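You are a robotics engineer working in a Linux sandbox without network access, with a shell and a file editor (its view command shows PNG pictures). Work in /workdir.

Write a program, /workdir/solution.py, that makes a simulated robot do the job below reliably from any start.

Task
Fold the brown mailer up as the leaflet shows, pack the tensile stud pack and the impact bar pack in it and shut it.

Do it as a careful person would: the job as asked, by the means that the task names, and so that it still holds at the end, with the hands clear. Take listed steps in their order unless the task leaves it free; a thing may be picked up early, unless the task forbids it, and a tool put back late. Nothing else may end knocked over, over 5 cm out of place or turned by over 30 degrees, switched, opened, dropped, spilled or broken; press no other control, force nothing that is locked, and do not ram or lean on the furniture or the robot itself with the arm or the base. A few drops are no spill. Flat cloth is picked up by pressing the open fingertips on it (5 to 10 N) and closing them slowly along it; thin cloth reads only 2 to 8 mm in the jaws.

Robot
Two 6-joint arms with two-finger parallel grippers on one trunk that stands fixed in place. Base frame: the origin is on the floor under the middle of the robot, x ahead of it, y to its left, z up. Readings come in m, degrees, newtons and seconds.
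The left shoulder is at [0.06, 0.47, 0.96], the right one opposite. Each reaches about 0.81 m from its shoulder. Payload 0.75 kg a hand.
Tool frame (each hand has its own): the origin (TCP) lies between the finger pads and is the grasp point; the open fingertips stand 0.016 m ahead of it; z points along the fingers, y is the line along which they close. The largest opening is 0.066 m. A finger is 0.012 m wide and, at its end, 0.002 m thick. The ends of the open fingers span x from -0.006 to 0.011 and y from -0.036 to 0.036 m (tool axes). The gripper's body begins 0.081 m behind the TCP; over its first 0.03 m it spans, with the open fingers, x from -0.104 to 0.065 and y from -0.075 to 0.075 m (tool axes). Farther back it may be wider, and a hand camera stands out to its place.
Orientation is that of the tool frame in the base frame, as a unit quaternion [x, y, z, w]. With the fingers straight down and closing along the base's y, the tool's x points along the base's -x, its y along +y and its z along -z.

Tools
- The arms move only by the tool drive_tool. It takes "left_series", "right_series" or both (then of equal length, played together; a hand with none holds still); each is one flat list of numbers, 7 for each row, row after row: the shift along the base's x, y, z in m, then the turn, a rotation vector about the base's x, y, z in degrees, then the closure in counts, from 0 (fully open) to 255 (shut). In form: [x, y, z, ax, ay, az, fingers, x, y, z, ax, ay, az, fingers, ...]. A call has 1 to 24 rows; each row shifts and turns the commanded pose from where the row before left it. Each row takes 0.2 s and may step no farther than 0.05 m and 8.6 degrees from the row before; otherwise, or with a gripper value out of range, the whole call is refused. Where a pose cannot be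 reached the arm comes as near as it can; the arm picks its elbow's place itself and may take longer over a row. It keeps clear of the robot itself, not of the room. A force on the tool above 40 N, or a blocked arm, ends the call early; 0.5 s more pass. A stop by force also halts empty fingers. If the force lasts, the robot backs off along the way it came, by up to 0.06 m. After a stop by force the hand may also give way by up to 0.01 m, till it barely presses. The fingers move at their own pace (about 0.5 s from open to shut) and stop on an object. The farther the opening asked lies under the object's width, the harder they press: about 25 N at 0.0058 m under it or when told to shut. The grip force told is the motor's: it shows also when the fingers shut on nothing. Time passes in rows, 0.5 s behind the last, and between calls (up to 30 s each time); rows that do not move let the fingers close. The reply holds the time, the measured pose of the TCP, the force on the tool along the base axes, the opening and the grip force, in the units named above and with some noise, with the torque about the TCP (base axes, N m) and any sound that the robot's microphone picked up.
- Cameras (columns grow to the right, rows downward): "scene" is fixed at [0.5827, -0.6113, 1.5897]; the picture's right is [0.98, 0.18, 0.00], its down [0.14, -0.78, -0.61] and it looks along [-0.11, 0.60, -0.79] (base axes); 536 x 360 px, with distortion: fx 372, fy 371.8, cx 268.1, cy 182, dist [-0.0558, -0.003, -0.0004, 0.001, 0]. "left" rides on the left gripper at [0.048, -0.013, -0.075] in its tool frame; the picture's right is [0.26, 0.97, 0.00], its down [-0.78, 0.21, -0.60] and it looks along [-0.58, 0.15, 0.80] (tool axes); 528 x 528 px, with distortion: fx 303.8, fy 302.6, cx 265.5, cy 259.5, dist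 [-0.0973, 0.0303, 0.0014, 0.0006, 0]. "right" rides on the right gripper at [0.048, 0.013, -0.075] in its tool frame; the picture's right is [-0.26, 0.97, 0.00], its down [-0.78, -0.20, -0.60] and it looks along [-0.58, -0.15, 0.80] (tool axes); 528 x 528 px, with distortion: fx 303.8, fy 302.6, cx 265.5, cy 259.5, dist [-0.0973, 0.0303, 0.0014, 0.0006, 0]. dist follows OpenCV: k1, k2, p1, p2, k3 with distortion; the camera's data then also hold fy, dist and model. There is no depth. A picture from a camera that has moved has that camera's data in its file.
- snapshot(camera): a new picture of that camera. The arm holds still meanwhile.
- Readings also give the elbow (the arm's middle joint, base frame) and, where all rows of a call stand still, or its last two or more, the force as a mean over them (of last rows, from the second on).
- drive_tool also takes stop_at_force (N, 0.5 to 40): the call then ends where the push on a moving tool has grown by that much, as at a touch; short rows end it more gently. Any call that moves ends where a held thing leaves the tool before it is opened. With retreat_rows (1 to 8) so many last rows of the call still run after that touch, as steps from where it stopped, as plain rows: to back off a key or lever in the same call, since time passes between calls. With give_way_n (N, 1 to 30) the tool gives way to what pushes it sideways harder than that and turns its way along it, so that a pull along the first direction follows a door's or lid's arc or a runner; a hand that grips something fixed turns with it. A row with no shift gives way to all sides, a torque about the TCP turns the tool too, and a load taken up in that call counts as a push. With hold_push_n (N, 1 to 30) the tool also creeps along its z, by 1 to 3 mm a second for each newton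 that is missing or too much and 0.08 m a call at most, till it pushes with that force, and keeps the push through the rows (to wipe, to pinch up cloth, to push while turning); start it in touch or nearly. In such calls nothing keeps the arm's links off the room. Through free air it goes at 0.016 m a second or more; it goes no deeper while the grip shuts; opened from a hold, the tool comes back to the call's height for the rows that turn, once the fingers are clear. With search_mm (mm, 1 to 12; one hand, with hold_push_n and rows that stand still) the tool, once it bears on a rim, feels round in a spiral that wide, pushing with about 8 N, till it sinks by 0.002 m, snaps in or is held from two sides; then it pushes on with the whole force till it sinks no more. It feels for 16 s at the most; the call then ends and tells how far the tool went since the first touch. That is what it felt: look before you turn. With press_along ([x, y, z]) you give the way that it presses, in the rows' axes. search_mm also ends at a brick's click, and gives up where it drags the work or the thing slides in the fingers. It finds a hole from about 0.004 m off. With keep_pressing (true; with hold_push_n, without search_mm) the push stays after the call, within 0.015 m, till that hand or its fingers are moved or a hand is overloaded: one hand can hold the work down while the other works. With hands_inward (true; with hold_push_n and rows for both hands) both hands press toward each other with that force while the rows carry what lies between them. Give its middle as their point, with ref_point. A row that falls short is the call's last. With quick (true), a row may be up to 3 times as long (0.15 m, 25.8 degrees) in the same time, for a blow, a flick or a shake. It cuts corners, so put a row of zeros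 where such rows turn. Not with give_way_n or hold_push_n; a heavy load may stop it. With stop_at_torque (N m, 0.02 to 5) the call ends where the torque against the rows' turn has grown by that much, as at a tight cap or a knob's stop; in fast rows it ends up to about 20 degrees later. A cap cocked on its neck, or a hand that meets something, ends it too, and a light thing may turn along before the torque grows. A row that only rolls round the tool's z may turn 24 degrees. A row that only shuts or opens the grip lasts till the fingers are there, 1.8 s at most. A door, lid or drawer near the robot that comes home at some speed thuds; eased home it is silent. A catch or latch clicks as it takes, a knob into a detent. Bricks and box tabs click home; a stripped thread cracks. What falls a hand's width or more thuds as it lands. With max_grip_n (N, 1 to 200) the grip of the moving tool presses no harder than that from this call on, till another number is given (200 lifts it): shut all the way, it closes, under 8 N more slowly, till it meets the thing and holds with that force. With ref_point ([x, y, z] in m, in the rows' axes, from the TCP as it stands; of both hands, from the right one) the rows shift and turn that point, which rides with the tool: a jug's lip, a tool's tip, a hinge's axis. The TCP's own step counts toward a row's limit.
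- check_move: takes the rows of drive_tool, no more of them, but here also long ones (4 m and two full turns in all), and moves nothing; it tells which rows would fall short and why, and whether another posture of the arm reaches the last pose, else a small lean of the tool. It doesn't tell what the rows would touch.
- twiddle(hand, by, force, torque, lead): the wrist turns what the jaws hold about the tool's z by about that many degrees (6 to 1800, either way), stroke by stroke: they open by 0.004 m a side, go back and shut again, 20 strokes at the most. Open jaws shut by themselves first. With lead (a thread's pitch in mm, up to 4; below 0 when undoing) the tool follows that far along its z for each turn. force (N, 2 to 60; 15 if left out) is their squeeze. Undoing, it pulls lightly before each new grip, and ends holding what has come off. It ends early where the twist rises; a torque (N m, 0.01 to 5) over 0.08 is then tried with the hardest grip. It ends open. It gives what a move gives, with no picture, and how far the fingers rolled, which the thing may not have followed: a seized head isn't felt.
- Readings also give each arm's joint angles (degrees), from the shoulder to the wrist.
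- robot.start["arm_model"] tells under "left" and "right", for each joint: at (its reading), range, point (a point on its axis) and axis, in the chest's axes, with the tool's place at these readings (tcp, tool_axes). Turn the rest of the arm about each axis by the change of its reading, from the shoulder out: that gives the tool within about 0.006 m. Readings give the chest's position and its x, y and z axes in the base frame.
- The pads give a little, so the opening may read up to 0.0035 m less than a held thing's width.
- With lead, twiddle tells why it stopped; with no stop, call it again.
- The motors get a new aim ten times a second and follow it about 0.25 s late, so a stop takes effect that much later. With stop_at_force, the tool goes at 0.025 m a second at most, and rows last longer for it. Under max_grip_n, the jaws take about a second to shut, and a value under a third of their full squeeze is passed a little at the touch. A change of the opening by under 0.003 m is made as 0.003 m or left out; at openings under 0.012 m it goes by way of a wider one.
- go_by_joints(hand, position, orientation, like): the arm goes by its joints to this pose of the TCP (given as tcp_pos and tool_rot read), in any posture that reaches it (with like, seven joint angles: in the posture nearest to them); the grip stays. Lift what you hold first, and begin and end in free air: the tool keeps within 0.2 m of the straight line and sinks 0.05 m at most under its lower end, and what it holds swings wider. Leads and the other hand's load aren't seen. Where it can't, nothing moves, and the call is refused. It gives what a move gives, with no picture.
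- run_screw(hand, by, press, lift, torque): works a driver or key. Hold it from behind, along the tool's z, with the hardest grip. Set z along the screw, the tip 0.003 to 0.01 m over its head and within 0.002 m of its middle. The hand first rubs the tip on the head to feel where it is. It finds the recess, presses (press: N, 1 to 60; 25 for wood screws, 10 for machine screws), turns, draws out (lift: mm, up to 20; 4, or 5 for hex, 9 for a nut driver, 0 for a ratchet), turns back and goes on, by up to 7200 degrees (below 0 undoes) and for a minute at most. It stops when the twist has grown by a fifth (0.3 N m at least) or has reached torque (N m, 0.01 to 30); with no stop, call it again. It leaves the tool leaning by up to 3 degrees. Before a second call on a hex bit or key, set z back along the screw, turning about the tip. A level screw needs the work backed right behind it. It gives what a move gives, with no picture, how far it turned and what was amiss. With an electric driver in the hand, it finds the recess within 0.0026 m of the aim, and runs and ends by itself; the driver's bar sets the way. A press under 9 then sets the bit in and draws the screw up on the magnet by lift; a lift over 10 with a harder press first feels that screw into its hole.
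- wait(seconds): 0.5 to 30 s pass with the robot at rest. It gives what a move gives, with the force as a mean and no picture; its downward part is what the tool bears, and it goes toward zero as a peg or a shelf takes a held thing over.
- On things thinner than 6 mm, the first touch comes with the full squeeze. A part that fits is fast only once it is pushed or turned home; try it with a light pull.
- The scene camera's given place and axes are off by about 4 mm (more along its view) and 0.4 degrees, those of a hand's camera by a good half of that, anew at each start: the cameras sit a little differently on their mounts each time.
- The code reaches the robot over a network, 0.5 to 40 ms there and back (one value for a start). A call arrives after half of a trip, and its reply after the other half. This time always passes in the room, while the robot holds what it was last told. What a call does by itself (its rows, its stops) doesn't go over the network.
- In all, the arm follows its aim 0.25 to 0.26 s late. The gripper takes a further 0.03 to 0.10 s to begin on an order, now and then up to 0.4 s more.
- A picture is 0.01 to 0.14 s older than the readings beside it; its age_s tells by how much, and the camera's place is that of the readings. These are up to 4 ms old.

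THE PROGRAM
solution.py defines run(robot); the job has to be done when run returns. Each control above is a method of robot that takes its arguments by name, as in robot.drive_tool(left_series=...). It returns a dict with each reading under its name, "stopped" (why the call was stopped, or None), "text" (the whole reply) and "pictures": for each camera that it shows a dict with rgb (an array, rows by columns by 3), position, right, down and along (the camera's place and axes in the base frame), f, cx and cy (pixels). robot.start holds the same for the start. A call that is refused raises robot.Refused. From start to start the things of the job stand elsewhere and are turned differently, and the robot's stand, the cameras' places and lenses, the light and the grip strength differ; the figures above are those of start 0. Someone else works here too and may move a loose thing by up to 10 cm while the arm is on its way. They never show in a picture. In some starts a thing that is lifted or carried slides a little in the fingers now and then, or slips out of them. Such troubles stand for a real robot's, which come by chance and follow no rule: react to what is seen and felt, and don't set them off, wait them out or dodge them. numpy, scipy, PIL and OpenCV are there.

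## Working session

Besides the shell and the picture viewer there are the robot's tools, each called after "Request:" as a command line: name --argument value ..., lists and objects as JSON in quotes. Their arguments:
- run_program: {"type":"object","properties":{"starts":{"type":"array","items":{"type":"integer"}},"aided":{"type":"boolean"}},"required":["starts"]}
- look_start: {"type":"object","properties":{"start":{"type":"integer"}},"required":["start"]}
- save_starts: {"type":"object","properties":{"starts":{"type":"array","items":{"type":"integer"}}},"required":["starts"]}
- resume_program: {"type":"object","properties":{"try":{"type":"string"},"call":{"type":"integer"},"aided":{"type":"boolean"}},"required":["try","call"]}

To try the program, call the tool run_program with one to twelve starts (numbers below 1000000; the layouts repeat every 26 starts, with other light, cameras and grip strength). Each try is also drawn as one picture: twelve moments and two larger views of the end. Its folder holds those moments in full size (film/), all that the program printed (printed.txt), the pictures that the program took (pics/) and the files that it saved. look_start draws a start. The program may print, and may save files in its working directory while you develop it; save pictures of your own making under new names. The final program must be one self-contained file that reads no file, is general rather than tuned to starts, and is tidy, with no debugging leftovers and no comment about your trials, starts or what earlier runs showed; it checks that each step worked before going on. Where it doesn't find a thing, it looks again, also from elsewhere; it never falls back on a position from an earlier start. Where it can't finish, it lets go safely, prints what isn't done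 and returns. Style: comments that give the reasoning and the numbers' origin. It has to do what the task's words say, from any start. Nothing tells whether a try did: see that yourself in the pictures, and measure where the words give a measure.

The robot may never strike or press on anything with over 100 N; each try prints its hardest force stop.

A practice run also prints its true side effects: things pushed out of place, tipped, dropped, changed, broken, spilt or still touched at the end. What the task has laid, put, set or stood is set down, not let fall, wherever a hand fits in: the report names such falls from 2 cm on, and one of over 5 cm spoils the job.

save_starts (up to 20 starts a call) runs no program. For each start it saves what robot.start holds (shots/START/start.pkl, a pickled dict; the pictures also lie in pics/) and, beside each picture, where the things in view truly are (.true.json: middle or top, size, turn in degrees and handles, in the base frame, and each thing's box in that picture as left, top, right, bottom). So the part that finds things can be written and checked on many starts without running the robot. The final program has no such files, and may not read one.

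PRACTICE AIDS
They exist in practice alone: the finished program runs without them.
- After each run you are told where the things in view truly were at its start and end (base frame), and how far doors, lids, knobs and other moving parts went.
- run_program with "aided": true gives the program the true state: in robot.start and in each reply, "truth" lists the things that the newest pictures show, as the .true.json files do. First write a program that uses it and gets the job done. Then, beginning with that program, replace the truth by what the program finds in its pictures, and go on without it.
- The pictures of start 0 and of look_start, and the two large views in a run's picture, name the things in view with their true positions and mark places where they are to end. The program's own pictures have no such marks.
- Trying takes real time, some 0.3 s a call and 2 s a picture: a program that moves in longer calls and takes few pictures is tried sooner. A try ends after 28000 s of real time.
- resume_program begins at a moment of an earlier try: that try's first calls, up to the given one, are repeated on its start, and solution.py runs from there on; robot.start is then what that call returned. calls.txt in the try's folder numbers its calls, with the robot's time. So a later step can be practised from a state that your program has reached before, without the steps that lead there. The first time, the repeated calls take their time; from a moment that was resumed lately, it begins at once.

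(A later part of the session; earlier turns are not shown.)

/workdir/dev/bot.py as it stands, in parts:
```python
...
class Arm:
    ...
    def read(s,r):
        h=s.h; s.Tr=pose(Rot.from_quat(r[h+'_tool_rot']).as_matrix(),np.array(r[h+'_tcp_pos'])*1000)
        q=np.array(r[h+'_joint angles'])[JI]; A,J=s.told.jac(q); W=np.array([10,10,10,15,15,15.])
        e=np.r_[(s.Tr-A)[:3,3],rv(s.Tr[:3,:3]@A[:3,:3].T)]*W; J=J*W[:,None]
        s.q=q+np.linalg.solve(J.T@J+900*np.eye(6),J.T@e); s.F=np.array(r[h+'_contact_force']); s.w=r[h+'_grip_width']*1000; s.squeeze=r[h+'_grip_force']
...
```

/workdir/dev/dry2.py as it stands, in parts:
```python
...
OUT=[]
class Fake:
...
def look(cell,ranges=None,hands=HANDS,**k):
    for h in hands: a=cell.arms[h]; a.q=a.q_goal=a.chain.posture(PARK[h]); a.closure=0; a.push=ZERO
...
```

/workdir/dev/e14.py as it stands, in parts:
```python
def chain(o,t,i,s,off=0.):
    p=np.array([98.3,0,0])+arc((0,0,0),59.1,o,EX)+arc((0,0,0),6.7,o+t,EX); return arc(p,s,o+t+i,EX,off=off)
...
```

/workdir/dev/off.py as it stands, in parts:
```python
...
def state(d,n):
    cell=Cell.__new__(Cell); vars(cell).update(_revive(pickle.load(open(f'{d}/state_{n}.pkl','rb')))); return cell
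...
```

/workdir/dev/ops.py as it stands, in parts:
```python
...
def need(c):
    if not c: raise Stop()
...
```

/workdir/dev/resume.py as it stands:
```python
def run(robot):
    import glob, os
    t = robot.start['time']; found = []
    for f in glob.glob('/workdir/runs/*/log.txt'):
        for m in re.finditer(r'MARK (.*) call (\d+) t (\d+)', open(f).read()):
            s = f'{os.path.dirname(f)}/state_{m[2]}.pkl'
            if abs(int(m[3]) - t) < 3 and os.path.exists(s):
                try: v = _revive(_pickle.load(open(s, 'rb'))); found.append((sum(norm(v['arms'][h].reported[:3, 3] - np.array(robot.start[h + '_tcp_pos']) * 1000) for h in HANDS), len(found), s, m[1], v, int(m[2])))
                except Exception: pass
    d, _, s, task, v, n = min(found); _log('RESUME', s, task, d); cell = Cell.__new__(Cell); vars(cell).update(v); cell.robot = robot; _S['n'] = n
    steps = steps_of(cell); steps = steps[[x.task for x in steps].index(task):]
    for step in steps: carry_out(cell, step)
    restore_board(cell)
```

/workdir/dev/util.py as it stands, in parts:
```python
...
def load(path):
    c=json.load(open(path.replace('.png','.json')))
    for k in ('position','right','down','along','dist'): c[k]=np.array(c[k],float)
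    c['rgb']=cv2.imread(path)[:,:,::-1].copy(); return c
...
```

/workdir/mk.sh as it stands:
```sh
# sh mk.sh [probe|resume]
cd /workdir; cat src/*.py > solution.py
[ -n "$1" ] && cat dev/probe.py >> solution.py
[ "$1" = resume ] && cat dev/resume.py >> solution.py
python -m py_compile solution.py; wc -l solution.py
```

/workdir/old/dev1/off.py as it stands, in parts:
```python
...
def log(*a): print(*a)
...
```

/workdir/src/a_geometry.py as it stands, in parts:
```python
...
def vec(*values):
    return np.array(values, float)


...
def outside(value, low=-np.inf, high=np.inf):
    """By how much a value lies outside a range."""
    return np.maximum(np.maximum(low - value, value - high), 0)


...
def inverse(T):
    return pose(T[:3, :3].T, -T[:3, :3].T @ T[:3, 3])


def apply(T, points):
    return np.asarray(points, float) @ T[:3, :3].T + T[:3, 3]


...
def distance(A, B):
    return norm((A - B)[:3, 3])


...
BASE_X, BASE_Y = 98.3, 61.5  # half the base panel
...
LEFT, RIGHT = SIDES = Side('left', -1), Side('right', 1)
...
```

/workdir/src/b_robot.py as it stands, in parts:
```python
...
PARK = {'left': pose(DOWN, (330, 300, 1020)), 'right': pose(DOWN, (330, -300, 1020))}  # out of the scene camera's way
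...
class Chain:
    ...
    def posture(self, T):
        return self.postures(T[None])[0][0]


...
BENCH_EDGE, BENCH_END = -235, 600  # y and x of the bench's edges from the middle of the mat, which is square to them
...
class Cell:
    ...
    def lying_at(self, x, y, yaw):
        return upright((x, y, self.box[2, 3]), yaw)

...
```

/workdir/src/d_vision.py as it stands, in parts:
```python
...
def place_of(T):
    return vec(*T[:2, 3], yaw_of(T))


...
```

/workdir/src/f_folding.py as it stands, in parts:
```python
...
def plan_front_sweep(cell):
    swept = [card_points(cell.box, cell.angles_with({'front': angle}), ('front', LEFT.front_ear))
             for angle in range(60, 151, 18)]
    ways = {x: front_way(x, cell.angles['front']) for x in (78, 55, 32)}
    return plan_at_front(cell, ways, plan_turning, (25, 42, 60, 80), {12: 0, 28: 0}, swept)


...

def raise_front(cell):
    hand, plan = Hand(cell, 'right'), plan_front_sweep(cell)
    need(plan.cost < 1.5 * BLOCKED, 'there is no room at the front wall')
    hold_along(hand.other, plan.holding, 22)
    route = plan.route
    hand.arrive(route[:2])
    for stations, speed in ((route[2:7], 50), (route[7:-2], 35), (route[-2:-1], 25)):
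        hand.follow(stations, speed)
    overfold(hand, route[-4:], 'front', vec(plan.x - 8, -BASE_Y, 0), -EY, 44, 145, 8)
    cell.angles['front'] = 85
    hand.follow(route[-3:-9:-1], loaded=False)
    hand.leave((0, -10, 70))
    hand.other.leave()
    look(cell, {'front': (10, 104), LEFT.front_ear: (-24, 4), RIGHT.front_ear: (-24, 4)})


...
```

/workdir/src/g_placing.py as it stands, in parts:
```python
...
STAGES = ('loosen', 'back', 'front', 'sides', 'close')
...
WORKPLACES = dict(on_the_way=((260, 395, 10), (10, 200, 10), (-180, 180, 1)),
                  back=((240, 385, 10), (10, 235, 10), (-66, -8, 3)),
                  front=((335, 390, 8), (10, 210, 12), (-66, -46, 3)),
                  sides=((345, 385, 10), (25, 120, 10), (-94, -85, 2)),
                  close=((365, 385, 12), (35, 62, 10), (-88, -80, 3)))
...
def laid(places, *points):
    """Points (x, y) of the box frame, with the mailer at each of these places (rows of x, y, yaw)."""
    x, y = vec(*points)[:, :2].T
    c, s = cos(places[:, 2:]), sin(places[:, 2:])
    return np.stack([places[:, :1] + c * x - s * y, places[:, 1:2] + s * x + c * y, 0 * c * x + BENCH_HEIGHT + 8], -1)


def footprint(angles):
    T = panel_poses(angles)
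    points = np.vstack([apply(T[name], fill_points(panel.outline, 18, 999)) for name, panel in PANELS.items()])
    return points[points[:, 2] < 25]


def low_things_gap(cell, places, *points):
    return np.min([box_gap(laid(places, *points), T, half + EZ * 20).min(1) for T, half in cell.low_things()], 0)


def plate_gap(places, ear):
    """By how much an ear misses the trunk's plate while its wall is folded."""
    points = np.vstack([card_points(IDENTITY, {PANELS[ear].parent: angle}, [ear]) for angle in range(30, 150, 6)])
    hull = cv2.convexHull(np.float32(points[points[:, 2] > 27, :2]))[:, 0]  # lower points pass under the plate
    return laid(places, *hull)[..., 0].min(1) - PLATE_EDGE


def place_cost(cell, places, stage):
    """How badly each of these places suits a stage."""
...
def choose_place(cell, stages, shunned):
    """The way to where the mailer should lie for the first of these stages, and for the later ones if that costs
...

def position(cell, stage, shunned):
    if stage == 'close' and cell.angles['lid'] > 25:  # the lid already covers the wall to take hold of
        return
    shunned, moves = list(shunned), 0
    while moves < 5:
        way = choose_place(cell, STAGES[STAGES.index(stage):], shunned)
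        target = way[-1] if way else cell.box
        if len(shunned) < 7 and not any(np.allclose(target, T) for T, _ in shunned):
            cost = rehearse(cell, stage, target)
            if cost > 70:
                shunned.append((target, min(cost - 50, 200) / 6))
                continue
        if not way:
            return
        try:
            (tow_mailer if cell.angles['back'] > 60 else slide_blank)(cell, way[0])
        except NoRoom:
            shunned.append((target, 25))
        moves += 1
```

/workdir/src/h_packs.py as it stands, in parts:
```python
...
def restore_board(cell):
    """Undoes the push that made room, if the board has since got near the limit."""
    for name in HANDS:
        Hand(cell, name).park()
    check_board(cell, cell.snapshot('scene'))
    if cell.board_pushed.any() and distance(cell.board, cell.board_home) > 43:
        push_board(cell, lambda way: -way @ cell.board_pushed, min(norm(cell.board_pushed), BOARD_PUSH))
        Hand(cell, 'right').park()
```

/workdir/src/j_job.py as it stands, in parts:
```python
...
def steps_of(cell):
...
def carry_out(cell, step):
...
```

```bash
cd /workdir && sh mk.sh && for s in 330 356; do echo "#### $s"; ls -l --time-style=full-iso runs/121_start$s/*.pkl | head -3 | cut -c30-; grep "  look\|=====\|^move\|FAILED\|SKIPPED\|  !!" runs/121_start$s/log.txt | awk '/roll the right/{exit} {print}' | cut -c1-190; done
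```

```text
3579 solution.py
#### 330
5 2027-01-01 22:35:02.093040117 +0000 runs/121_start330/state_101.pkl
1 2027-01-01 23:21:35.565165373 +0000 runs/121_start330/state_1033.pkl
9 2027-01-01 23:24:26.779149418 +0000 runs/121_start330/state_1084.pkl
  look 83 box [246.1 159.6 -44.6] 
===== make room call 83 t 164
  look 101 box [246.4 159.9 -44.4] 
===== bring the impact bar pack within reach call 101 t 191
move aside imp 1 [ 530. -200.  747.] 0
move in imp 2 [362.  19. 752.] 5
===== bring the tensile stud pack within reach call 130 t 240
move aside ten 4 [ 605. -230.  747.] 60
move in ten 32 [373.  51. 752.] -85
  look 183 box [244.7 118.3 -45.8] 
===== loosen the front wall call 183 t 319
  look 205 box [245.  118.  -45.9] front=9
  look 212 box [244.6 117.7 -45.7] front=10
  look 240 box [235.5  96.2 -55.9] front=11
===== raise the back wall call 240 t 421
  look 273 box [234.2  96.  -54.1] front=10 back=6
  look 293 box [233.5  96.  -53.8] front=9 back=34
  look 325 box [233.8  95.2 -53.4] front=10 back=79 lid=-28 lbe=-11 rbe=-9
  look 344 box [299.1 182.1 -62.6] front=11 back=80 lid=-31 lbe=-11 lw=-3 rbe=-10
  look 363 box [309.4 194.9 -65.2] front=11 back=79 lid=-31 lbe=-11 rbe=-10
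===== raise the front wall call 363 t 668
  look 394 box [317.7 200.6 -61.8] front=13 back=77 lid=-31 lbe=-11 lw=-3 rbe=-10
===== raise the front wall call 394 t 764
  !! 409 stopped in row 8 (right hand): the force on the tool passed its limit at 40 N (the readings are from after the stop); the commanded pose is now the measured one
FAILED 409 stopped in row 8 (right hand): the force on the tool passed its limit at 40 N (the readings are from after the stop) ['action:3635', 'raise_front:2119', 'follow:1022', 'move:1015'
  !! 413 stopped in row 6 (right hand): the held thing left the tool; the commanded pose is now the measured one
  look 422 box [331.7 195.4 -53.8] front=58 back=59 lid=-33 lbe=-10 low=3 rbe=-10
  look 444 box [335.7 209.1 -67.3] front=53 back=71 lid=-31 lbe=-9 lw=-4 rfe=-4 rbe=-9
===== raise the front wall call 444 t 882
  look 473 box [335.6 208.9 -67.4] front=28 back=71 lid=-31 lfe=6 lbe=-10 lw=-3 rbe=-9
===== raise the front wall call 473 t 980
  look 507 box [335.6 209.7 -67.3] front=84 back=72 lid=-32 lfe=-8 lbe=-9 rfe=-7 rbe=-9
  look 526 box [334.1 152.6 -90.1] front=83 back=71 lid=-32 lfe=-7 lbe=-9 lw=-3 rfe=-7 rbe=-9
  look 544 box [343.6 127.7 -93.8] front=82 back=71 lid=-32 lfe=-8 lbe=-9 lw=-3 rfe=-7 rbe=-9
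===== fold the right ears in call 544 t 1148
  look 572 box [343.8 127.9 -93.7] front=83 back=65 lid=-31 lfe=-6 lbe=-10 rfe=-8 rbe=92
  look 593 box [357.2 135.7 -83.4] front=84 back=67 lid=-31 lfe=-7 lbe=-9 rfe=3 rbe=92
  look 610 box [344.  113.5 -93.9] front=82 back=68 lid=-32 lfe=-6 lbe=-9 rbe=93
===== fold the right ears in call 610 t 1310
  look 637 box [343.6 114.2 -93.9] front=75 back=68 lid=-32 lfe=-7 lbe=-10 lw=-3 rfe=88 rbe=92
===== fold the left ears in call 637 t 1371
  look 668 box [344.  114.3 -93.8] front=75 back=66 lid=-32 lfe=-7 lbe=92 lw=-3 rfe=88 rbe=92
  look 688 box [344.2 114.9 -94. ] front=74 back=65 lid=-31 lfe=96 lbe=92 rfe=88 rbe=92
#### 356
5 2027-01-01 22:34:55.122348673 +0000 runs/121_start356/state_103.pkl
5 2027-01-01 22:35:49.996655622 +0000 runs/121_start356/state_137.pkl
5 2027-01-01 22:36:31.070396664 +0000 runs/121_start356/state_168.pkl
  look 82 box [245.8 159.9 -44.6] 
===== make room call 82 t 157
  look 103 box [246.  160.2 -44.5] 
===== bring the impact bar pack within reach call 103 t 187
move aside imp 1 [ 530. -200.  746.] 0
move in imp 3 [362.  19. 751.] 5
===== bring the tensile stud pack within reach call 137 t 239
move aside ten 3 [ 605. -230.  746.] 60
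move in ten 29 [373.  51. 751.] -85
  look 191 box [245.3 119.7 -45.4] 
===== loosen the front wall call 191 t 318
  look 215 box [245.6 120.4 -45.2] front=9
  look 222 box [245.3 120.2 -45.1] front=10
  look 246 box [235.5  97.1 -55.2] front=9
===== raise the back wall call 246 t 417
  look 280 box [234.6  97.  -54.1] front=9 back=6
  look 297 box [234.2  96.4 -53.8] front=9 back=33
  look 326 box [224.5  92.5 -50.3] front=9 back=78 lid=-26 lbe=-7 rbe=-6
  look 344 box [295.1 173.5 -62.7] front=9 back=79 lid=-30 lbe=-8 rbe=-8
  look 361 box [307.8 188.6 -64.9] front=11 back=78 lid=-31 lbe=-7 lw=-4 rbe=-7
===== raise the front wall call 361 t 649
  !! 378 stopped in row 8 (right hand): the force on the tool passed its limit at 40 N (the readings are from after the stop); the commanded pose is now the measured one
FAILED 378 stopped in row 8 (right hand): the force on the tool passed its limit at 40 N (the readings are from after the stop) ['action:3635', 'raise_front:2119', 'follow:1022', 'move:1015'
  !! 382 stopped in row 6 (right hand): the held thing left the tool; the commanded pose is now the measured one
  look 391 box [336.3 203.6 -59.8] front=18 back=72 lid=-31 lbe=-6 rbe=-7
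===== raise the front wall call 391 t 723
  look 418 box [336.7 203.8 -59.7] front=82 back=72 lid=-31 lbe=-6 rbe=-7
  look 440 box [323.8 166.5 -73.4] front=80 back=72 lid=-31 lbe=-5 lw=-3 rbe=-7
  look 457 box [343.6 125.2 -93.8] front=80 back=72 lid=-31 lfe=-3 lbe=-6 rbe=-7
===== fold the right ears in call 457 t 891
  look 481 box [343.9 125.7 -93.6] front=80 back=64 lid=-30 lbe=-6 rbe=89
  look 501 box [341.5 127.4 -94.5] front=74 back=65 lid=-31 lbe=-6 rfe=89 rbe=90
===== fold the left ears in call 501 t 1003
  look 527 box [341.5 127.5 -94.6] front=75 back=64 lid=-31 lbe=93 rfe=88 rbe=90
  look 544 box [341.7 127.7 -94.6] front=73 back=64 lid=-30 lfe=93 lbe=93 rfe=88 rbe=91
```

```bash
cd /workdir && cat dev/off.py; ls runs/121_start330/*.pkl runs/121_start356/*.pkl | tr '\n' ' '; awk '/^===== raise the front wall call 363/,/look 394/' runs/121_start330/log.txt | grep "raise_front:2119\|overfold" | cut -c1-220;  awk '/^===== raise the front wall call 361/,/FAILED/' runs/121_start356/log.txt | grep "raise_front:211[79]" | tail -5| cut -c1-220; awk '/^===== raise the front wall call 444/,/look 473/' runs/121_start330/log.txt | grep "raise_front:2119\|overfold" | cut -c1-220
```

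```text
"""offline helpers: load a state and rebuild cameras from saved pictures"""
import sys, os, json, pickle, glob, cv2, numpy as np
src=''.join(open(f).read() for f in sorted(glob.glob('/workdir/src/*.py')))
exec(compile(src,'sol','exec'),globals())
def _revive(v):
    if isinstance(v, list): return [_revive(x) for x in v]
    if not isinstance(v, dict): return v
    v = {k: _revive(x) for k, x in v.items()}
    if '__class__' not in v: return v
    c = globals()[v.pop('__class__')]; o = c.__new__(c); vars(o).update(v); return o
def state(d,n):
    cell=Cell.__new__(Cell); vars(cell).update(_revive(pickle.load(open(f'{d}/state_{n}.pkl','rb')))); return cell
def picture(d,n):
    j=json.load(open(f'{d}/pics/{n}.json')); j['rgb']=cv2.imread(f'{d}/pics/{n}.png')[...,::-1].copy(); return j
def cam(cell,d,n,opening=OPEN):
    p=picture(d,n); name=n.split('_')[1]; c=Camera(p)
    if name=='scene': c.pose=cell.scene_correction@c.pose
    else:
        arm=cell.arms[name]
        first=Camera(picture(d,'000_'+name)) if os.path.exists(f'{d}/pics/000_{name}.json') else arm.camera
        if not hasattr(arm,'mount0'):
            # nominal mount from the stated figures
            s=1 if name=='right' else -1
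            arm.mount0=pose(nearest_rotation(np.column_stack([(-.26*s,.97,0),(-.78,-.205*s,-.6),(-.58,-.15*s,.8)])),(48,13*s,-75))
            arm.mount0=pose(arm.camera_mount[:3,:3],arm.mount0[:3,3])
        T=c.pose@inverse(arm.mount0); q=arm.nominal.solve(T,arm.nominal.posture(T))[0]
        T=arm.chain.pose(q+arm.offset); c.pose=T@arm.camera_mount; c.hand=name; c.tool=T
        c.clear_pixels=pixels_beside_fingers(c,T,opening)
    c.image=cv2.GaussianBlur(p['rgb'].astype(np.float32),(0,0),.7); c.rgb=p['rgb']; return c
def draw(c,*models,size=400,text=''):
    im=c.rgb[...,::-1].copy()
    for m,col in zip(models,((0,255,255),(255,0,255),(255,255,0))):
        s=sights(m,c)
        if s is not None:
            for p in s.pixels: cv2.circle(im,tuple(int(v) for v in p),1,col,-1)
    k=size/im.shape[1]; im=cv2.resize(im,None,fx=k,fy=k); o=np.zeros((size,size,3),np.uint8); o[:im.shape[0]]=im[:size]; cv2.putText(o,text,(5,15),0,.5,(0,255,255),1); return o
def sheet(ims,path='/tmp/m.png',n=4):
    ims=list(ims)
    while len(ims)%n: ims.append(ims[0]*0)
    cv2.imwrite(path,np.vstack([np.hstack(ims[i:i+n]) for i in range(0,len(ims),n)]))
runs/121_start330/state_101.pkl runs/121_start330/state_1033.pkl runs/121_start330/state_1084.pkl runs/121_start330/state_130.pkl runs/121_start330/state_163.pkl runs/121_start330/state_212.pkl runs/121_start330/state_325.pkl runs/121_start330/state_507.pkl runs/121_start330/state_637.pkl runs/121_start330/state_688.pkl runs/121_start330/state_785.pkl runs/121_start330/state_83.pkl runs/121_start330/state_862.pkl runs/121_start330/state_950.pkl runs/121_start330/state_986.pkl runs/121_start356/state_103.pkl runs/121_start356/state_137.pkl runs/121_start356/state_168.pkl runs/121_start356/state_222.pkl runs/121_start356/state_326.pkl runs/121_start356/state_418.pkl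 runs/121_start356/state_501.pkl runs/121_start356/state_544.pkl runs/121_start356/state_644.pkl runs/121_start356/state_715.pkl runs/121_start356/state_778.pkl runs/121_start356/state_814.pkl runs/121_start356/state_82.pkl runs/121_start356/state_855.pkl runs/121_start356/state_912.pkl 381 raise_front:2119<action:3635 l [-6.  17.8  1.8] e[-1.   5.8 -0.3] F[  3.7  -5.8 -26.7] w0 r [ 62.1 -61.1  49.8] e[ 7.1 10.1  2.9] F[-0.3  1.  -0.5] w44
382 raise_front:2119<action:3635 l [-6.2 17.9  1.8] e[-1.2  5.9 -0.3] F[  4.4  -3.6 -28.8] w0 r [ 53.5 -31.8  26.3] e[ 6.1  1.1 -6.4] F[-2.9  3.  -1. ] w14
383 raise_front:2119<action:3635 l [-6.2 18.   1.8] e[-1.2  6.  -0.3] F[  3.6  -3.7 -27.8] w0 r [ 57.7 -26.4  21.7] e[10.7  2.8 -8.2] F[ 0.2 -0.4  0.8] w14
384 overfold:1886<raise_front:2120<action:3635 l [-6.1 17.9  1.8] e[-1.1  5.9 -0.3] F[  3.5  -3.6 -27.2] w0 r [ 67.6 -22.5  14.6] e[ 9.8  3.9 -7.1] F[-1.5  1.3 -2.1] w14
375 settle:1059<arrive:1068<raise_front:2117 r [  53.9 -124.4    2.2] e[-1.1  1.2  0.2] F[ 2.5 -2.3  2.1] w62
376 settle:1059<arrive:1068<raise_front:2117 r [  55.1 -125.2    1.9] e[ 0.1  0.4 -0.1] F[-1.4  1.  -1.3] w62
377 raise_front:2119<action:3635 l [-6.6 16.3  1.8] e[-1.6  4.3 -0.3] F[  4.8  -4.7 -27.3] w0 r [ 52.5 -99.9  26.4] e[ -2.5 -28.7 -20.5] F[0.9 9.4 7.4] w47
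378 raise_front:2119<action:3635 l [-8.4 20.8  2. ] e[-3.4  8.8 -0.1] F[  6.6  -4.7 -27.5] w0 r [ 36.3 -74.8  13.4] e[-11.1 -41.8 -19.3] F[ 24.2 -10.7  35.6] w19
FAILED 378 stopped in row 8 (right hand): the force on the tool passed its limit at 40 N (the readings are from after the stop) ['action:3635', 'raise_front:2119', 'follow:1022', 'move:1015', 'move:674', 'drive:603', 'af
459 raise_front:2119<action:3635 l [-4.7 12.2  1.7] e[ 0.3  0.2 -0.4] F[  1.6  -3.1 -21. ] w0 r [ 66.4 -57.2  46.4] e[11.4 14.  -0.5] F[ 1.9 -2.4  2.6] w44
460 raise_front:2119<action:3635 l [-4.6 12.3  1.8] e[ 0.4  0.3 -0.3] F[  2.8  -0.5 -23. ] w0 r [ 54.5 -32.8  23.9] e[ 7.   0.1 -8.8] F[ 2.4 -2.4  1.2] w14
461 raise_front:2119<action:3635 l [-4.6 12.3  1.6] e[ 0.4  0.3 -0.5] F[  1.   -1.  -21.5] w0 r [ 58.3 -26.9  19.8] e[ 11.3   2.3 -10.1] F[ 0.6 -0.7  0.8] w14
462 overfold:1886<raise_front:2120<action:3635 l [-4.6 12.3  1.7] e[ 0.4  0.3 -0.4] F[  1.   -0.9 -21.7] w0 r [ 70.1 -25.4   7.7] e[ 11.8   1.5 -12.1] F[ 1.3 -1.7 -0.2] w14
```

```bash
cd /workdir && sed -n '/^def front_way/,/^def plan_front_sweep/p' src/f_folding.py; grep -n "^BLOCKED\|^PLATE" src/*.py
```

```text
def front_way(x, start):
    """The outer finger hooks under the front wall and draws it up and over; the jaws close to stay off the base."""
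    hinge, out = vec(x, -BASE_Y, 0), -EY

    def at(point, lean, opening, angle, force=ZERO):
        waypoint = jaws(point, out, lean, opening, angles={'front': angle}, ignore=('front',), force=force)
        # The hand tilts to the right by about 32 degrees, away from the holding hand.
        waypoint.cost = ((np.degrees(np.arcsin(-waypoint.R[:, 0, 2])) - 32) / 30) ** 2
        return waypoint

    edge = arc(hinge, FRONT_HEIGHT, start, out, SKIN)
    below = vec(x, edge[1] - 6, max(edge[2] - 9, 2))
    way = [at(below + EZ * 70, 14, 62, start), at(below, 14, 62, start)]
    # The wall's angle, the hand's lean and opening, how far the finger reaches under, and how much it draws down.
    for angle, lean, opening, under, draw in ((0, 15, 62, 9, 0), (35, 17, 60, 9, 0), (50, 20, 56, 9, 0),
                                              (65, 20, 50, 10, .2), (80, 20, 44, 11, .5), (95, 20, 36, 12.5, .6),
                                              (110, 20, 28, 14, .6), (122, 18, 20, 15, .6), (133, 15, 14, 15.5, .5)):
        angle = max(angle, start + 5)
        edge = arc(hinge - EX * max(angle - 80, 0) / 7, FRONT_HEIGHT, angle, out, SKIN)
        force = (arc(ZERO, np.interp(angle, (30, 110), (3.6, 5.2)), max(angle, 40) + 90, out)
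                 - arc(ZERO, 5 * draw, angle, out) - EX * 2 * draw)
        way.append(at(edge - arc(ZERO, under, max(90 - lean, angle), out), lean, opening, angle, force))
    return way + [at(arc(hinge - EX * 8, 44, angle, out, SKIN), 14, 14, angle, folding_force(angle, force, out, .5))
                  for angle, force in OVERFOLD]


FrontPlan = namedtuple('FrontPlan', 'cost x route holding')


def plan_at_front(cell, ways, planner, offsets, ys, extra=()):
    """The best of these ways (by their x) for the right hand, with a holder as nearly in line as there is room for.
    `ys` gives a cost for each y of the holder."""
    best = FrontPlan(np.inf, None, None, None)
    for x, waypoints in ways.items():
        route = planner(cell, 'right', waypoints, avoid=())
        if route.cost < best.cost:
            spots = [(x - offset, y, (offset / 35) ** 2 + ys[y])
                     for offset in offsets for y in ys if abs(x - offset) < 90]
            holding = plan_rigid(cell, 'left', hold_way(spots), Hand(cell, 'right').room_for(route), extra)
            best = min(best, FrontPlan(route.cost + holding.cost, x, route, holding), key=lambda plan: plan.cost)
    return best


def plan_front_pry(cell):
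    ways = {x: front_edge(x).way() for x in FRONT_PRY_XS}
    for x, way in ways.items():
        # Where the edge overhangs the mat the finger gets under it, which is surer than friction.
        if apply(inverse(cell.mat) @ cell.box, (x, -FRONT_END, 0))[1] >= -216:
            way[0].cost = way[0].cost * 8 + 25
    # A holder near the back crease has little leverage against the whole base tipping up.
    return plan_at_front(cell, ways, plan_rigid, (0, 20, 40), {10: 0, 25: .3, 40: 1.5})


def plan_front_sweep(cell):
src/c_planner.py:19:PLATE_EDGE = 180
src/c_planner.py:21:PLATE_BERTH = np.where(np.arange(len(RADII)) == 2 * len(FINGER_BALLS) + 4, 12, 6)
src/c_planner.py:26:BLOCKED = 100
```

```bash
cd /workdir && cat > dev/p18.py <<'E'
exec(open('/workdir/dev/off.py').read())
import time
cell=state('runs/121_start330',325)
print('board',place_of(cell.board).round(),'mat',place_of(cell.mat).round(), 'angles',{k:round(v) for k,v in cell.angles.items() if abs(v)>3})
def terms(p):
    places=vec(p)[None] if np.ndim(p)==1 else p
    on_mat=lambda *pts: apply(inverse(cell.mat), laid(places,*pts))[...,:2]
    b=lambda value,tol,low=-np.inf,high=np.inf:(outside(value,low,high)/tol)**2
    d=dict(xyz=[b(v,t,*s)[0] for v,(*s,t) in zip(places.T,WORKPLACES['front'])],
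      bench=b(on_mat((BASE_X,-BASE_Y),(-BASE_X,-BASE_Y))[...,1].min(1),15,BENCH_EDGE-30)[0],
      hold=b(on_mat((60,0),(-60,0))[...,1].min(1),10,BENCH_EDGE+20)[0], mid=b(abs(on_mat((0,0))[:,0]).max(1),25,high=160)[0],
      leaf=b(on_mat((-137,140),(137,140))[...,1].max(1),10,high=215)[0], diag=b(places@(1,1,3),15,0,344)[0],
      plate=plate_gap(places,LEFT.front_ear)[0], low=low_things_gap(cell,places,(80,-135))[0], gap=low_things_gap(cell,places,*footprint(cell.angles))[0],
      total=place_cost(cell,places,'front')[0])
    return {k:np.round(v,1).tolist() for k,v in d.items()}
for p in ((309.4,194.9,-65.2),(317.7,200.6,-61.8),(335.6,209,-67.3),(336.3,203.6,-59.8),(343,194,-70),(334,220,-55),(345,185,-62),(335,225,-70),(345,205,-66),(345,215,-66)):
    cell.box=cell.lying_at(*p); t=time.time()
    way=choose_place(cell,STAGES[2:],[])
    ahead=copy.copy(cell); ahead.arms={h:copy.copy(a) for h,a in cell.arms.items()}
    for h,a in ahead.arms.items(): a.q_goal=a.chain.posture(PARK[h])-a.offset
    plan=plan_front_sweep(ahead)
    print(p,terms(p),'->',[place_of(T).round().tolist() for T in way],'sweep',round(plan.cost),plan.x,round(plan.route.cost),round(time.time()-t))
E
OMP_NUM_THREADS=1 python dev/p18.py
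```

```text
board [545. -53.  54.] mat [289. 218. -45.] angles {'front': 10, 'back': 79, 'lid': -28, 'left back ear': -11, 'right back ear': -9}Traceback (most recent call last):
  File "/workdir/dev/p18.py", line 22, in <module>
    print(p,terms(p),'->',[place_of(T).round().tolist() for T in way],'sweep',round(plan.cost),plan.x,round(plan.route.cost),round(time.time()-t))
            ~~~~~^^^
  File "/workdir/dev/p18.py", line 10, in terms
    bench=b(on_mat((BASE_X,-BASE_Y),(-BASE_X,-BASE_Y))[...,1].min(1),15,BENCH_EDGE-30)[0],
            ~~~~~~^^^^^^^^^^^^^^^^^^^^^^^^^^^^^^^^^^^^
  File "/workdir/dev/p18.py", line 7, in <lambda>
    on_mat=lambda *pts: apply(inverse(cell.mat), laid(places,*pts))[...,:2]
                                                 ~~~~^^^^^^^^^^^^^
  File "sol", line 2410, in laid
ValueError: operands could not be broadcast together with shapes (1,0,3) (2,) 
```

```bash
cd /workdir && sed -i 's/places=vec(p)\[None\] if np.ndim(p)==1 else p/places=np.array([p],float)/' dev/p18.py && OMP_NUM_THREADS=1 python dev/p18.py
```

```text
board [545. -53.  54.] mat [289. 218. -45.] angles {'front': 10, 'back': 79, 'lid': -28, 'left back ear': -11, 'right back ear': -9}
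(309.4, 194.9, -65.2) {'xyz': [10.2, 0.0, 0.0], 'bench': 0.0, 'hold': 0.0, 'mid': 0.0, 'leaf': 0.0, 'diag': 0.0, 'plate': -23.4, 'low': 232.8, 'gap': 14.8, 'total': 256.1} -> [[335.0, 215.0, -70.0]] sweep 51 55 30 10
(317.7, 200.6, -61.8) {'xyz': [4.7, 0.0, 0.0], 'bench': 0.0, 'hold': 0.0, 'mid': 0.0, 'leaf': 0.0, 'diag': 0.0, 'plate': -19.0, 'low': 219.5, 'gap': 8.3, 'total': 186.4} -> [[335.0, 215.0, -70.0]] sweep 23 55 5 10
(335.6, 209, -67.3) {'xyz': [0.0, 0.0, 0.2], 'bench': 0.0, 'hold': 0.0, 'mid': 0.0, 'leaf': 0.0, 'diag': 0.0, 'plate': 5.5, 'low': 224.8, 'gap': 4.1, 'total': 1.7} -> [] sweep 28 55 9 9
(336.3, 203.6, -59.8) {'xyz': [0.0, 0.0, 0.0], 'bench': 0.0, 'hold': 0.0, 'mid': 0.0, 'leaf': 0.0, 'diag': 1.2, 'plate': -2.4, 'low': 200.6, 'gap': -6.5, 'total': 28.3} -> [[335.0, 215.0, -70.0]] sweep 31 55 14 11
(343, 194, -70) {'xyz': [0.0, 0.0, 1.8], 'bench': 0.0, 'hold': 0.0, 'mid': 0.0, 'leaf': 0.0, 'diag': 0.0, 'plate': 16.7, 'low': 217.4, 'gap': -7.3, 'total': 1.8} -> [[335.0, 215.0, -70.0]] sweep 27 55 9 15
(334, 220, -55) {'xyz': [0.0, 0.7, 0.0], 'bench': 0.0, 'hold': 0.0, 'mid': 0.0, 'leaf': 0.0, 'diag': 9.0, 'plate': -9.1, 'low': 199.1, 'gap': 4.1, 'total': 82.9} -> [[335.0, 215.0, -70.0]] sweep 184 78 162 5
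(345, 185, -62) {'xyz': [0.0, 0.0, 0.0], 'bench': 0.0, 'hold': 0.0, 'mid': 0.0, 'leaf': 0.0, 'diag': 0.0, 'plate': 8.6, 'low': 188.7, 'gap': -18.9, 'total': 0.0} -> [[335.0, 215.0, -70.0]] sweep 19 55 2 13
(335, 225, -70) {'xyz': [0.0, 1.6, 1.8], 'bench': 0.0, 'hold': 0.0, 'mid': 0.0, 'leaf': 0.6, 'diag': 0.2, 'plate': 8.7, 'low': 242.1, 'gap': 17.4, 'total': 4.1} -> [] sweep 39 55 22 11
(345, 205, -66) {'xyz': [0.0, 0.0, 0.0], 'bench': 0.0, 'hold': 0.0, 'mid': 0.0, 'leaf': 0.0, 'diag': 0.3, 'plate': 13.2, 'low': 211.3, 'gap': -7.3, 'total': 0.3} -> [[335.0, 215.0, -70.0]] sweep 26 55 7 10
(345, 215, -66) {'xyz': [0.0, 0.2, 0.0], 'bench': 0.0, 'hold': 0.0, 'mid': 0.0, 'leaf': 0.1, 'diag': 1.4, 'plate': 13.2, 'low': 217.1, 'gap': -1.4, 'total': 1.7} -> [] sweep 30 55 13 10
```

```bash
cd /workdir && grep -c "restore_board" runs/1[12]*/log.txt | grep -v ":0" | awk -F: '$2>2' ; grep "restore_board" runs/121_start356/log.txt runs/121_start330/log.txt | cut -c1-200; for s in 330 356; do echo "#### $s"; grep "  look\|=====\|FAILED\|SKIPPED\|  see" runs/121_start$s/log.txt | awk '/roll the right/{p=1} p{print}' | cut -c1-150 | grep -v "^  look" ; done; sed -n '/^def check_board/,/^def /p' src/*.py; cat dev/resume.py; sed -n 1,60p dev/dry2.py
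```

```text
runs/112_start167/log.txt:3
runs/112_start170/log.txt:3
runs/112_start171/log.txt:3
runs/112_start176/log.txt:3
runs/112_start177/log.txt:3
runs/113_start184/log.txt:3
runs/113_start185/log.txt:4
runs/113_start187/log.txt:3
runs/113_start188/log.txt:3
runs/115_start190/log.txt:3
runs/115_start192/log.txt:3
runs/115_start193/log.txt:3
runs/115_start195/log.txt:3
runs/115_start199/log.txt:3
runs/115_start201/log.txt:3
runs/116_start202/log.txt:4
runs/116_start203/log.txt:3
runs/116_start207/log.txt:3
runs/116_start211/log.txt:3
runs/116_start226/log.txt:7
runs/117_start216/log.txt:3
runs/117_start218/log.txt:3
runs/117_start278/log.txt:3
runs/117_start304/log.txt:4
runs/121_start356/log.txt:3
runs/121_start356/log.txt:930 travel:1048<park:1052<restore_board:3280 l [-245.5  -21.5  256.1] e[ 5.6  0.6 -6.5] F[-6.3 -9.7 -1.3] w66
runs/121_start356/log.txt:931 travel:1048<park:1052<restore_board:3280 l [-250.6  -23.2  263. ] e[ 0.5 -1.1  0.3] F[-0.9 -0.7  1.2] w66
runs/121_start356/log.txt:932 travel:1048<park:1052<restore_board:3280 r [327.7 -46.5 263.1] e[0.3 0.4 0.5] F[ 0.1 -0.5 -0.1] w66
runs/121_start330/log.txt:1114 travel:1048<park:1052<restore_board:3280 l [-253.3  -24.2  262.3] e[0.2 1.  0.1] F[-0.1 -0.7 -1. ] w66
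runs/121_start330/log.txt:1115 travel:1048<park:1052<restore_board:3280 r [325.5 -34.2 261.9] e[-0.  -0.3 -0.3] F[-0.5  0.6 -1.6] w66
#### 330
===== roll the right wall in call 688 t 1497
===== roll the left wall in call 802 t 1684
===== pack the tensile stud pack call 862 t 1789
  see ten [ 604. -229.  747.] 60 in box [276. 249.   5.] mat [538. -96.   7.] board [545. -53.  54.] None
  see imp [ 530. -199.  747.] 0 in box [247. 175.   5.] mat [ 465. -126.    7.] board [545. -53.  54.] None
FAILED 877 the tensile stud pack is not where it was seen ['action:3635', 'fetch:3229', 'carry:2857']
===== pack the tensile stud pack call 887 t 1827
  see ten [ 570. -274.  747.] 60 in box [323. 215.   5.] mat [ 546. -152.    7.] board [545. -53.  54.] None
  see imp [ 531. -199.  747.] 0 in box [248. 174.   5.] mat [ 465. -126.    7.] board [545. -53.  54.] None
  see ten [355.  55. 752.] 89 in box [-4. -4. 10.] mat [162. -69.  11.] board [545. -53.  54.] None
  see ten [392.  56. 752.] -90 in box [-5. 32. 10.] mat [187. -43.  11.] board [545. -53.  54.] None
  see ten [394.  56. 752.] -91 in box [-5. 35. 10.] mat [189. -41.  11.] board [545. -53.  54.] None
===== pack the impact bar pack call 950 t 1904
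  see imp [ 531. -199.  747.] 0 in box [247. 175.   5.] mat [ 465. -126.    7.] board [560. -60.  51.] None
  see imp [343.  21. 752.] -1 in box [ 30. -17.  10.] mat [ 176. -101.   11.] board [560. -60.  51.] None
===== fold the wings in call 986 t 1942
===== tuck the flap in call 1033 t 2058
===== shut the lid call 1084 t 2176
===== shut the lid call 1099 t 2226
#### 356
===== roll the right wall in call 544 t 1120
===== roll the left wall in call 663 t 1310
===== pack the tensile stud pack call 715 t 1403
  see ten [ 607. -230.  747.] 60 in box [280. 248.   5.] mat [546. -92.   7.] board [547. -54.  54.] None
  see imp [ 529. -200.  746.] 0 in box [249. 170.   5.] mat [ 470. -126.    6.] board [547. -54.  54.] None
  see ten [349.  48. 751.] 90 in box [-1. -6. 10.] mat [167. -78.  11.] board [547. -54.  54.] None
  see ten [389.  49. 751.] -89 in box [-1. 34. 10.] mat [195. -48.  11.] board [547. -54.  54.] None
  see ten [391.  49. 751.] -89 in box [-1. 36. 10.] mat [196. -47.  11.] board [547. -54.  54.] None
===== pack the impact bar pack call 778 t 1490
  see imp [ 530. -199.  746.] 0 in box [249. 170.   5.] mat [ 470. -125.    6.] board [547. -54.  54.] None
  see imp [341.  17. 751.] 0 in box [ 30. -16.  10.] mat [ 184. -105.   11.] board [547. -54.  54.] None
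===== fold the wings in call 814 t 1528
===== tuck the flap in call 855 t 1636
===== shut the lid call 912 t 1755
def check_board(cell, camera):
    """The board is loose, so its place is checked whenever a camera has enough of it in view."""
    board = board_model(cell.board)
    share = fit(board, [camera], sliding(8), (12, 8, 5, 3, 2))
    if board.edges_seen < 30:
        return
    for reach, turn in ((36, 8), (120, 36)):
        if share < .85:  # a board that has slid along two of its sides still meets about 0.6 of its outline
            elsewhere = board_model(cell.board)
            if search(elsewhere, camera, places_near(cell.board, reach, 6, turn, 4), 6, 60) > .4:
                share_there = fit(elsewhere, [camera], sliding(8), (12, 8, 5, 3, 2))
                if share_there > share + .1 and elsewhere.edges_seen >= 30:
                    share, board = share_there, elsewhere
    if share > .7 and np.diag(board.covariance)[:2].max() < 1:
        cell.board = board.pose


def calibration_poses(cell, hand):
def run(robot):
    import glob, os
    t = robot.start['time']; found = []
    for f in glob.glob('/workdir/runs/*/log.txt'):
        for m in re.finditer(r'MARK (.*) call (\d+) t (\d+)', open(f).read()):
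            s = f'{os.path.dirname(f)}/state_{m[2]}.pkl'
            if abs(int(m[3]) - t) < 3 and os.path.exists(s):
                try: v = _revive(_pickle.load(open(s, 'rb'))); found.append((sum(norm(v['arms'][h].reported[:3, 3] - np.array(robot.start[h + '_tcp_pos']) * 1000) for h in HANDS), len(found), s, m[1], v, int(m[2])))
                except Exception: pass
    d, _, s, task, v, n = min(found); _log('RESUME', s, task, d); cell = Cell.__new__(Cell); vars(cell).update(v); cell.robot = robot; _S['n'] = n
    steps = steps_of(cell); steps = steps[[x.task for x in steps].index(task):]
    for step in steps: carry_out(cell, step)
    restore_board(cell)
# plans a whole job for ideal arms: python dry2.py LAYOUT...
import sys,pickle,json,os,time,glob,traceback,numpy as np
os.makedirs('/tmp/dry2',exist_ok=True); os.chdir('/tmp/dry2')
exec(compile(''.join(open(f).read() for f in sorted(glob.glob('/workdir/src/*.py'))),'/tmp/dry2/all.py','exec'))
OUT=[]
class Fake:
    class Refused(Exception): pass
def _drive(s,rows,**k):
    for h in rows: a=s.arms[h]; a.q=a.q_goal.copy()
Cell.drive=_drive; Cell.call=Cell.snapshot=Cell.anchor=Arm.learn=lambda *a,**k:None
def look(cell,ranges=None,hands=HANDS,**k):
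    for h in hands: a=cell.arms[h]; a.q=a.q_goal=a.chain.posture(PARK[h]); a.closure=0; a.push=ZERO
glance=check_board=lambda *a:None
def clicked(c): return True
def see_pack(c,P): P.seen=True; P.pose=upright((*P.centre[:2],rest_height(c,P.centre)),yaw_of(P.pose)); look(c,hands=['right'])
def see_at_hand(c,P): c.arms['right'].opening=P.width; return True
Hand.pinch=lambda *a:None
_plan=Hand.plan
def plan(s,*a,**k):
    r=_plan(s,*a,**k)
    if r.cost>60: OUT.append(f'{sys._getframe(1).f_code.co_name}:{r.cost:.0f}')
    return r
Hand.plan=plan
_cm=choose_move
def choose_move(c,p): m=_cm(c,p); OUT.append(f"{m.kind if len(m.route)!=9 else 'drag'}-{m.pack.name[0]}{m.cost:.0f}"); return m
_rec=recover
def recover(c,x): e=sys.exc_info(); OUT.append(f'FAIL({e[1]} {[f.name for f in traceback.extract_tb(e[2])][1:4]})'); _rec(c,x)
_mr=make_room
def make_room(c): _mr(c); OUT.append(f'room{folding_room(c.board):.0f}')
RNG=np.random.default_rng(0)
def noisy(f):
    def g(c,target):
        a=c.box; f(c,target); x,y,w=place_of(between(a,c.box,RNG.uniform(.8,1)))+RNG.normal(0,(2,2,.7)); c.box=c.lying_at(x,y,w); OUT.append(f'>({x:.0f},{y:.0f},{w:.0f})')
    return g
slide_blank=noisy(slide_blank); tow_mailer=noisy(tow_mailer)
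_pos=position
def position(c,stage,sh):
    n=len(OUT); _pos(c,stage,sh)
    if len(OUT)>n: OUT.append(f'[{stage}]')
def world(n):
    r=Fake(); r.start=pickle.load(open(f'/workdir/shots/{n%26}/start.pkl','rb')); c=Cell(r); look(c)
    T={t['name']:t for t in json.load(open(f'/workdir/shots/{n%26}/pics/000_scene.true.json'))['things']}; m=T['brown mailer']
    X=shift([*np.random.default_rng(n).normal(0,4,2),0]); c.box=X@c.lying_at(m['centre'][0]*1000,m['centre'][1]*1000,m['yaw'])
    c.mat=X@pickle.load(open('/workdir/dev/mats.pkl','rb'))[n%26]; x,y,a=pickle.load(open('/workdir/dev/boards.pkl','rb'))[n%26]; c.board=c.board_home=X@upright((x,y,748),a); c.packs=the_packs()
    for P in c.packs: P.pose=X@upright(np.array(T[P.name]['centre'])*1000,T[P.name]['yaw']); P.seen=True
    return c
for n in map(int,sys.argv[1:]):
    OUT.clear(); t=time.time(); c=world(n)
    try:
        for s in steps_of(c):
            if os.environ.get('ONLY')=='ready' and s.needed: break
            carry_out(c,s)
        restore_board(c); end='ok'
    except Setback as e: end=f'STOPPED {s.task}: {e}'
    print(n,end,round(time.time()-t),*OUT,flush=True)
```

```bash
cd /workdir && tail -12 runs/116_start226/log.txt | cut -c1-200; grep -n "^BOARD_SIZE" src/*.py; sed -n '/^def look(/,/^def /p' src/e_looking.py | head -60
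```

```text
DONE shut the lid
1242 travel:1048<park:1052<restore_board:3257 l [-238.3   -5.1  262.8] e[1.5 0.4 0.7] F[-1.  -0.7 -0.4] w66
1243 travel:1048<park:1052<restore_board:3257 r [336.4 -62.8 262.3] e[-0.1 -0.3  0.3] F[-0.6  0.7 -3.3] w66
1245 travel:1048<park:1052<push_board:3229 l [-240.3   -7.1  261.7] e[-0.6 -1.6 -0.3] F[-0.1  0.3  1.8] w66
1246 travel:1048<arrive:1065<push_along:2925 r [220.3 228.2 112.7] e[  6.1 -54.9  55.7] F[-45.6  95.9 -48.7] w0
1247 travel:1048<arrive:1065<push_along:2925 r [212.9 282.1  56.2] e[-1.2 -1.  -0.8] F[-0.1  0.8  0.6] w0
1248 arrive:1067<push_along:2925<push_board:3233 r [216.1 285.8  17.9] e[-0.1  0.5 -0.1] F[-0.7  1.4 -0.6] w0
1249 push_along:2927<push_board:3233<restore_board:3260 r [216.8 284.1   2.9] e[3.3 1.7 0.9] F[-0.6 -3.4 -2.7] w0
1250 push_along:2927<push_board:3233<restore_board:3260 r [193.1 258.9   2.8] e[3.  0.7 0.9] F[-0.3 -3.6 -1.2] w0
1251 push_along:2927<push_board:3233<restore_board:3260 r [191.7 257.7  57.6] e[ 0.9 -1.2  0.7] F[ 1.3 -2.5  2.8] w0
1252 travel:1048<park:1052<restore_board:3261 r [322.8  -7.9 243.8] e[-35.1  51.5 -18.3] F[ 27.6 -47.5  20.8] w0
1253 travel:1048<park:1052<restore_board:3261 r [358.4 -59.7 261.6] e[ 0.6 -0.3 -0.5] F[-0.1 -0.3  1.1] w0
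src/b_robot.py:235:BOARD_SIZE = vec(150, 200, 10)
def look(cell, ranges=None, hands=HANDS, move=True, slack=0, focus=(), doubts=None, either=()):
    """Brings the mailer's pose and creases up to date from new pictures.

    ranges   the creases that may have changed, each with (lowest, highest[, step]) of its angle
    slack    how far the mailer may have slid, if by more than a few mm
    either   the states that a double wall may be in, the hoped-for one first
    """
    ranges = ranges or {}
    if move:
        for hand in hands:
            go_to_lookout(cell, hand, [*ranges, *focus])
    cell.wait(STILL)
    cameras = [cell.snapshot(name) for name in (*hands, 'scene')]
    locked = [name for side in SIDES if side.hand in cell.latched for name in side.ears + side.walls]
    doubts = {**{name: 2. for name in CREASES if name not in locked}, **(doubts or {})}
    mailer = Mailer(cell.box, cell.angles)
    if slack:
        search(mailer, cameras[-1], places_near(cell.box, slack, 6, slack * .6, 3), 6)
    options = [(track(mailer, cameras, ranges, doubts, either), mailer)]
    if options[0][0] < GOOD_FIT:
        # Someone may have moved the mailer, or a wall that isn't locked yet may have fallen back.
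        moved = seek_mailer(cell, cameras[-1])
        wide = {name: (min(angle, 0) - 24, 100, 3) for name, angle in cell.angles.items()
                if angle > 4 or name in ranges or name == 'lid'}
        wide.update({name: span for name, span in ranges.items() if span[1] > 100})
        for fallen in [Mailer(T, cell.angles) for T in (cell.box, moved.pose) if not cell.latched]:
            options.append((track(fallen, cameras, wide, doubts) - .05, fallen))
        options.append((track(moved, cameras, ranges, doubts, either), moved))
    mailer = max(options, key=lambda option: option[0])[1]
    cell.box, cell.angles = mailer.pose, mailer.angles


def glance(cell, hand):
```

```bash
cd /workdir && cat > dev/pg.py <<'E'
exec(open('/workdir/dev/off.py').read())
rows=[]
for f in sorted(glob.glob('/workdir/runs/1[12]*/log.txt')):
    L=open(f).read().split('\n'); last=None
    for i,l in enumerate(L):
        m=re.match(r'  look \d+ box \[(.*?)\](.*)',l)
        if m: last=(np.array(m[1].split(),float),m[2])
        if l.startswith('===== raise the front') and last:
            res='?'
            for k in L[i+1:]:
                if k.startswith('FAILED'): res='FAILED '+k[11:50]; break
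                m=re.match(r'  look \d+ box .*front=(\d+)',k)
                if m: res=m[1]; break
            rows.append((plate_gap(last[0][None],LEFT.front_ear)[0],f.split('/')[3],last[0],last[1][:10],res))
rows.sort(key=lambda r:r[0])
for r in rows:
    if r[0]<5 or not(r[4].isdigit() and int(r[4])>70): print(round(r[0],1),*r[1:])
print(len(rows))
E
OMP_NUM_THREADS=1 python dev/pg.py
```

```text
-37.9 115_start200 [286.4 189.4 -71.4]  front=10  FAILED there is no room at the front wall ['ac
-37.8 115_start200 [286.6 188.9 -71.3]  front=9 b FAILED there is no room at the front wall ['ac
-37.5 115_start200 [286.9 188.8 -71.3]  front=10  FAILED there is no room at the front wall ['ac
-37.5 115_start200 [286.9 188.9 -71.3]  front=10  FAILED there is no room at the front wall ['ac
-37.4 115_start200 [287.  188.7 -71.3]  front=10  FAILED there is no room at the front wall ['ac
-25.3 121_start356 [307.8 188.6 -64.9]  front=11  FAILED stopped in row 8 (right hand): the forc
-23.4 121_start330 [309.4 194.9 -65.2]  front=11  13
-22.1 117_start278 [308.9 191.8 -66.6]  front=12  12
-21.0 117_start278 [315.1 198.6 -62.3]  front=12  FAILED stopped in row 8 (right hand): the forc
-19.0 121_start330 [317.7 200.6 -61.8]  front=13  FAILED stopped in row 8 (right hand): the forc
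-18.2 116_start226 [312.7 194.7 -66.7]  front=11  35
-10.0 116_start226 [328.5 210.  -60. ]  front=35  84
-2.4 121_start356 [336.3 203.6 -59.8]  front=18  82
5.6 121_start330 [335.7 209.1 -67.3]  front=53  28
12.4 117_start215 [344.9 194.1 -65.4]  front=9 b 70
17.1 117_start278 [343.7 193.3 -69.8]  front=39  20
77
```

```bash
cd /workdir && python - <<'E'
def sub(p,old,new):
    s=open(p).read(); assert s.count(old)==1,(p,old); open(p,'w').write(s.replace(old,new))
sub('src/g_placing.py','''def position(cell, stage, shunned):
''','''def move_mailer(cell, target):
    """Once a wall stands the mailer is towed. Near the leaflet its lid can't be gripped, and it is slid after all."""
    if cell.angles['back'] > 60:
        try:
            return tow_mailer(cell, target)
        except NoRoom:
            if cell.angles['front'] > 65:
                raise
    slide_blank(cell, target)


def position(cell, stage, shunned):
''')
sub('src/g_placing.py',"(tow_mailer if cell.angles['back'] > 60 else slide_blank)(cell, way[0])","move_mailer(cell, way[0])")
sub('src/f_folding.py','''def raise_front(cell):
    hand, plan''','''def raise_front(cell):
    # An ear bends round the plate's edge by about 12 mm; farther under, it holds the wall down.
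    need(plate_gap(place_of(cell.box)[None], LEFT.front_ear)[0] > -12, "the front ear is under the trunk's plate")
    hand, plan''')
sub('src/h_packs.py',"distance(cell.board, cell.board_home) > 43:","distance(cell.board, cell.board_home) > 41:")
E
cat > dev/dry4.py <<'E'
# plans on from a saved state: python dry4.py DIR CALL [x y yaw]
import sys
ARGS=sys.argv[1:]; sys.argv=sys.argv[:1]
exec(open('/workdir/dev/dry2.py').read())
def _revive(v):
    if isinstance(v, list): return [_revive(x) for x in v]
    if not isinstance(v, dict): return v
    v = {k: _revive(x) for k, x in v.items()}
    if '__class__' not in v: return v
    c = globals()[v.pop('__class__')]; o = c.__new__(c); vars(o).update(v); return o
c=Cell.__new__(Cell); vars(c).update(_revive(pickle.load(open(f'/workdir/{ARGS[0]}/state_{ARGS[1]}.pkl','rb')))); c.robot=Fake()
if ARGS[2:]: c.box=c.lying_at(*map(float,ARGS[2:]))
look(c); t=time.time()
_t,_s=tow_mailer,slide_blank
def tow_mailer(c,T): OUT.append('tow'); _t(c,T)
def slide_blank(c,T): OUT.append('slide'); _s(c,T)
for s in steps_of(c):
    if s.task in('raise the front wall','fold the right ears in'):
        try: carry_out(c,s)
        except Setback as e: OUT.append(f'STOPPED {e}'); break
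print(ARGS,round(time.time()-t),*OUT)
E
export OMP_NUM_THREADS=1; (python dev/dry4.py runs/121_start330 325; python dev/dry4.py runs/121_start330 325 309.4 194.9 -65.2) > /tmp/a.txt 2>&1 & (python dev/dry4.py runs/121_start356 326;  python dev/dry4.py runs/121_start356 326 287 189 -71.3) > /tmp/b.txt 2>&1; wait; cat /tmp/a.txt /tmp/b.txt
```

```text
['runs/121_start330', '325'] 94 tow >(295,176,-64) tow >(311,194,-65) tow >(317,200,-67) tow slide >(334,212,-70) [front] tow >(334,157,-89) tow >(346,130,-93) [sides]
['runs/121_start330', '325', '309.4', '194.9', '-65.2'] 75 tow >(319,204,-67) tow slide >(335,217,-69) [front] tow >(332,159,-88) tow >(344,123,-94) [sides]
['runs/121_start356', '326'] 94 tow >(292,169,-62) tow >(309,189,-65) tow >(316,197,-67) tow slide >(334,212,-70) [front] tow >(325,167,-81) tow >(344,124,-91) [sides]
['runs/121_start356', '326', '287', '189', '-71.3'] 100 tow >(305,200,-71) tow >(317,208,-70) tow slide >(331,213,-70) tow slide >(334,212,-71) [front] tow >(325,167,-81) tow >(344,124,-91) [sides]
```

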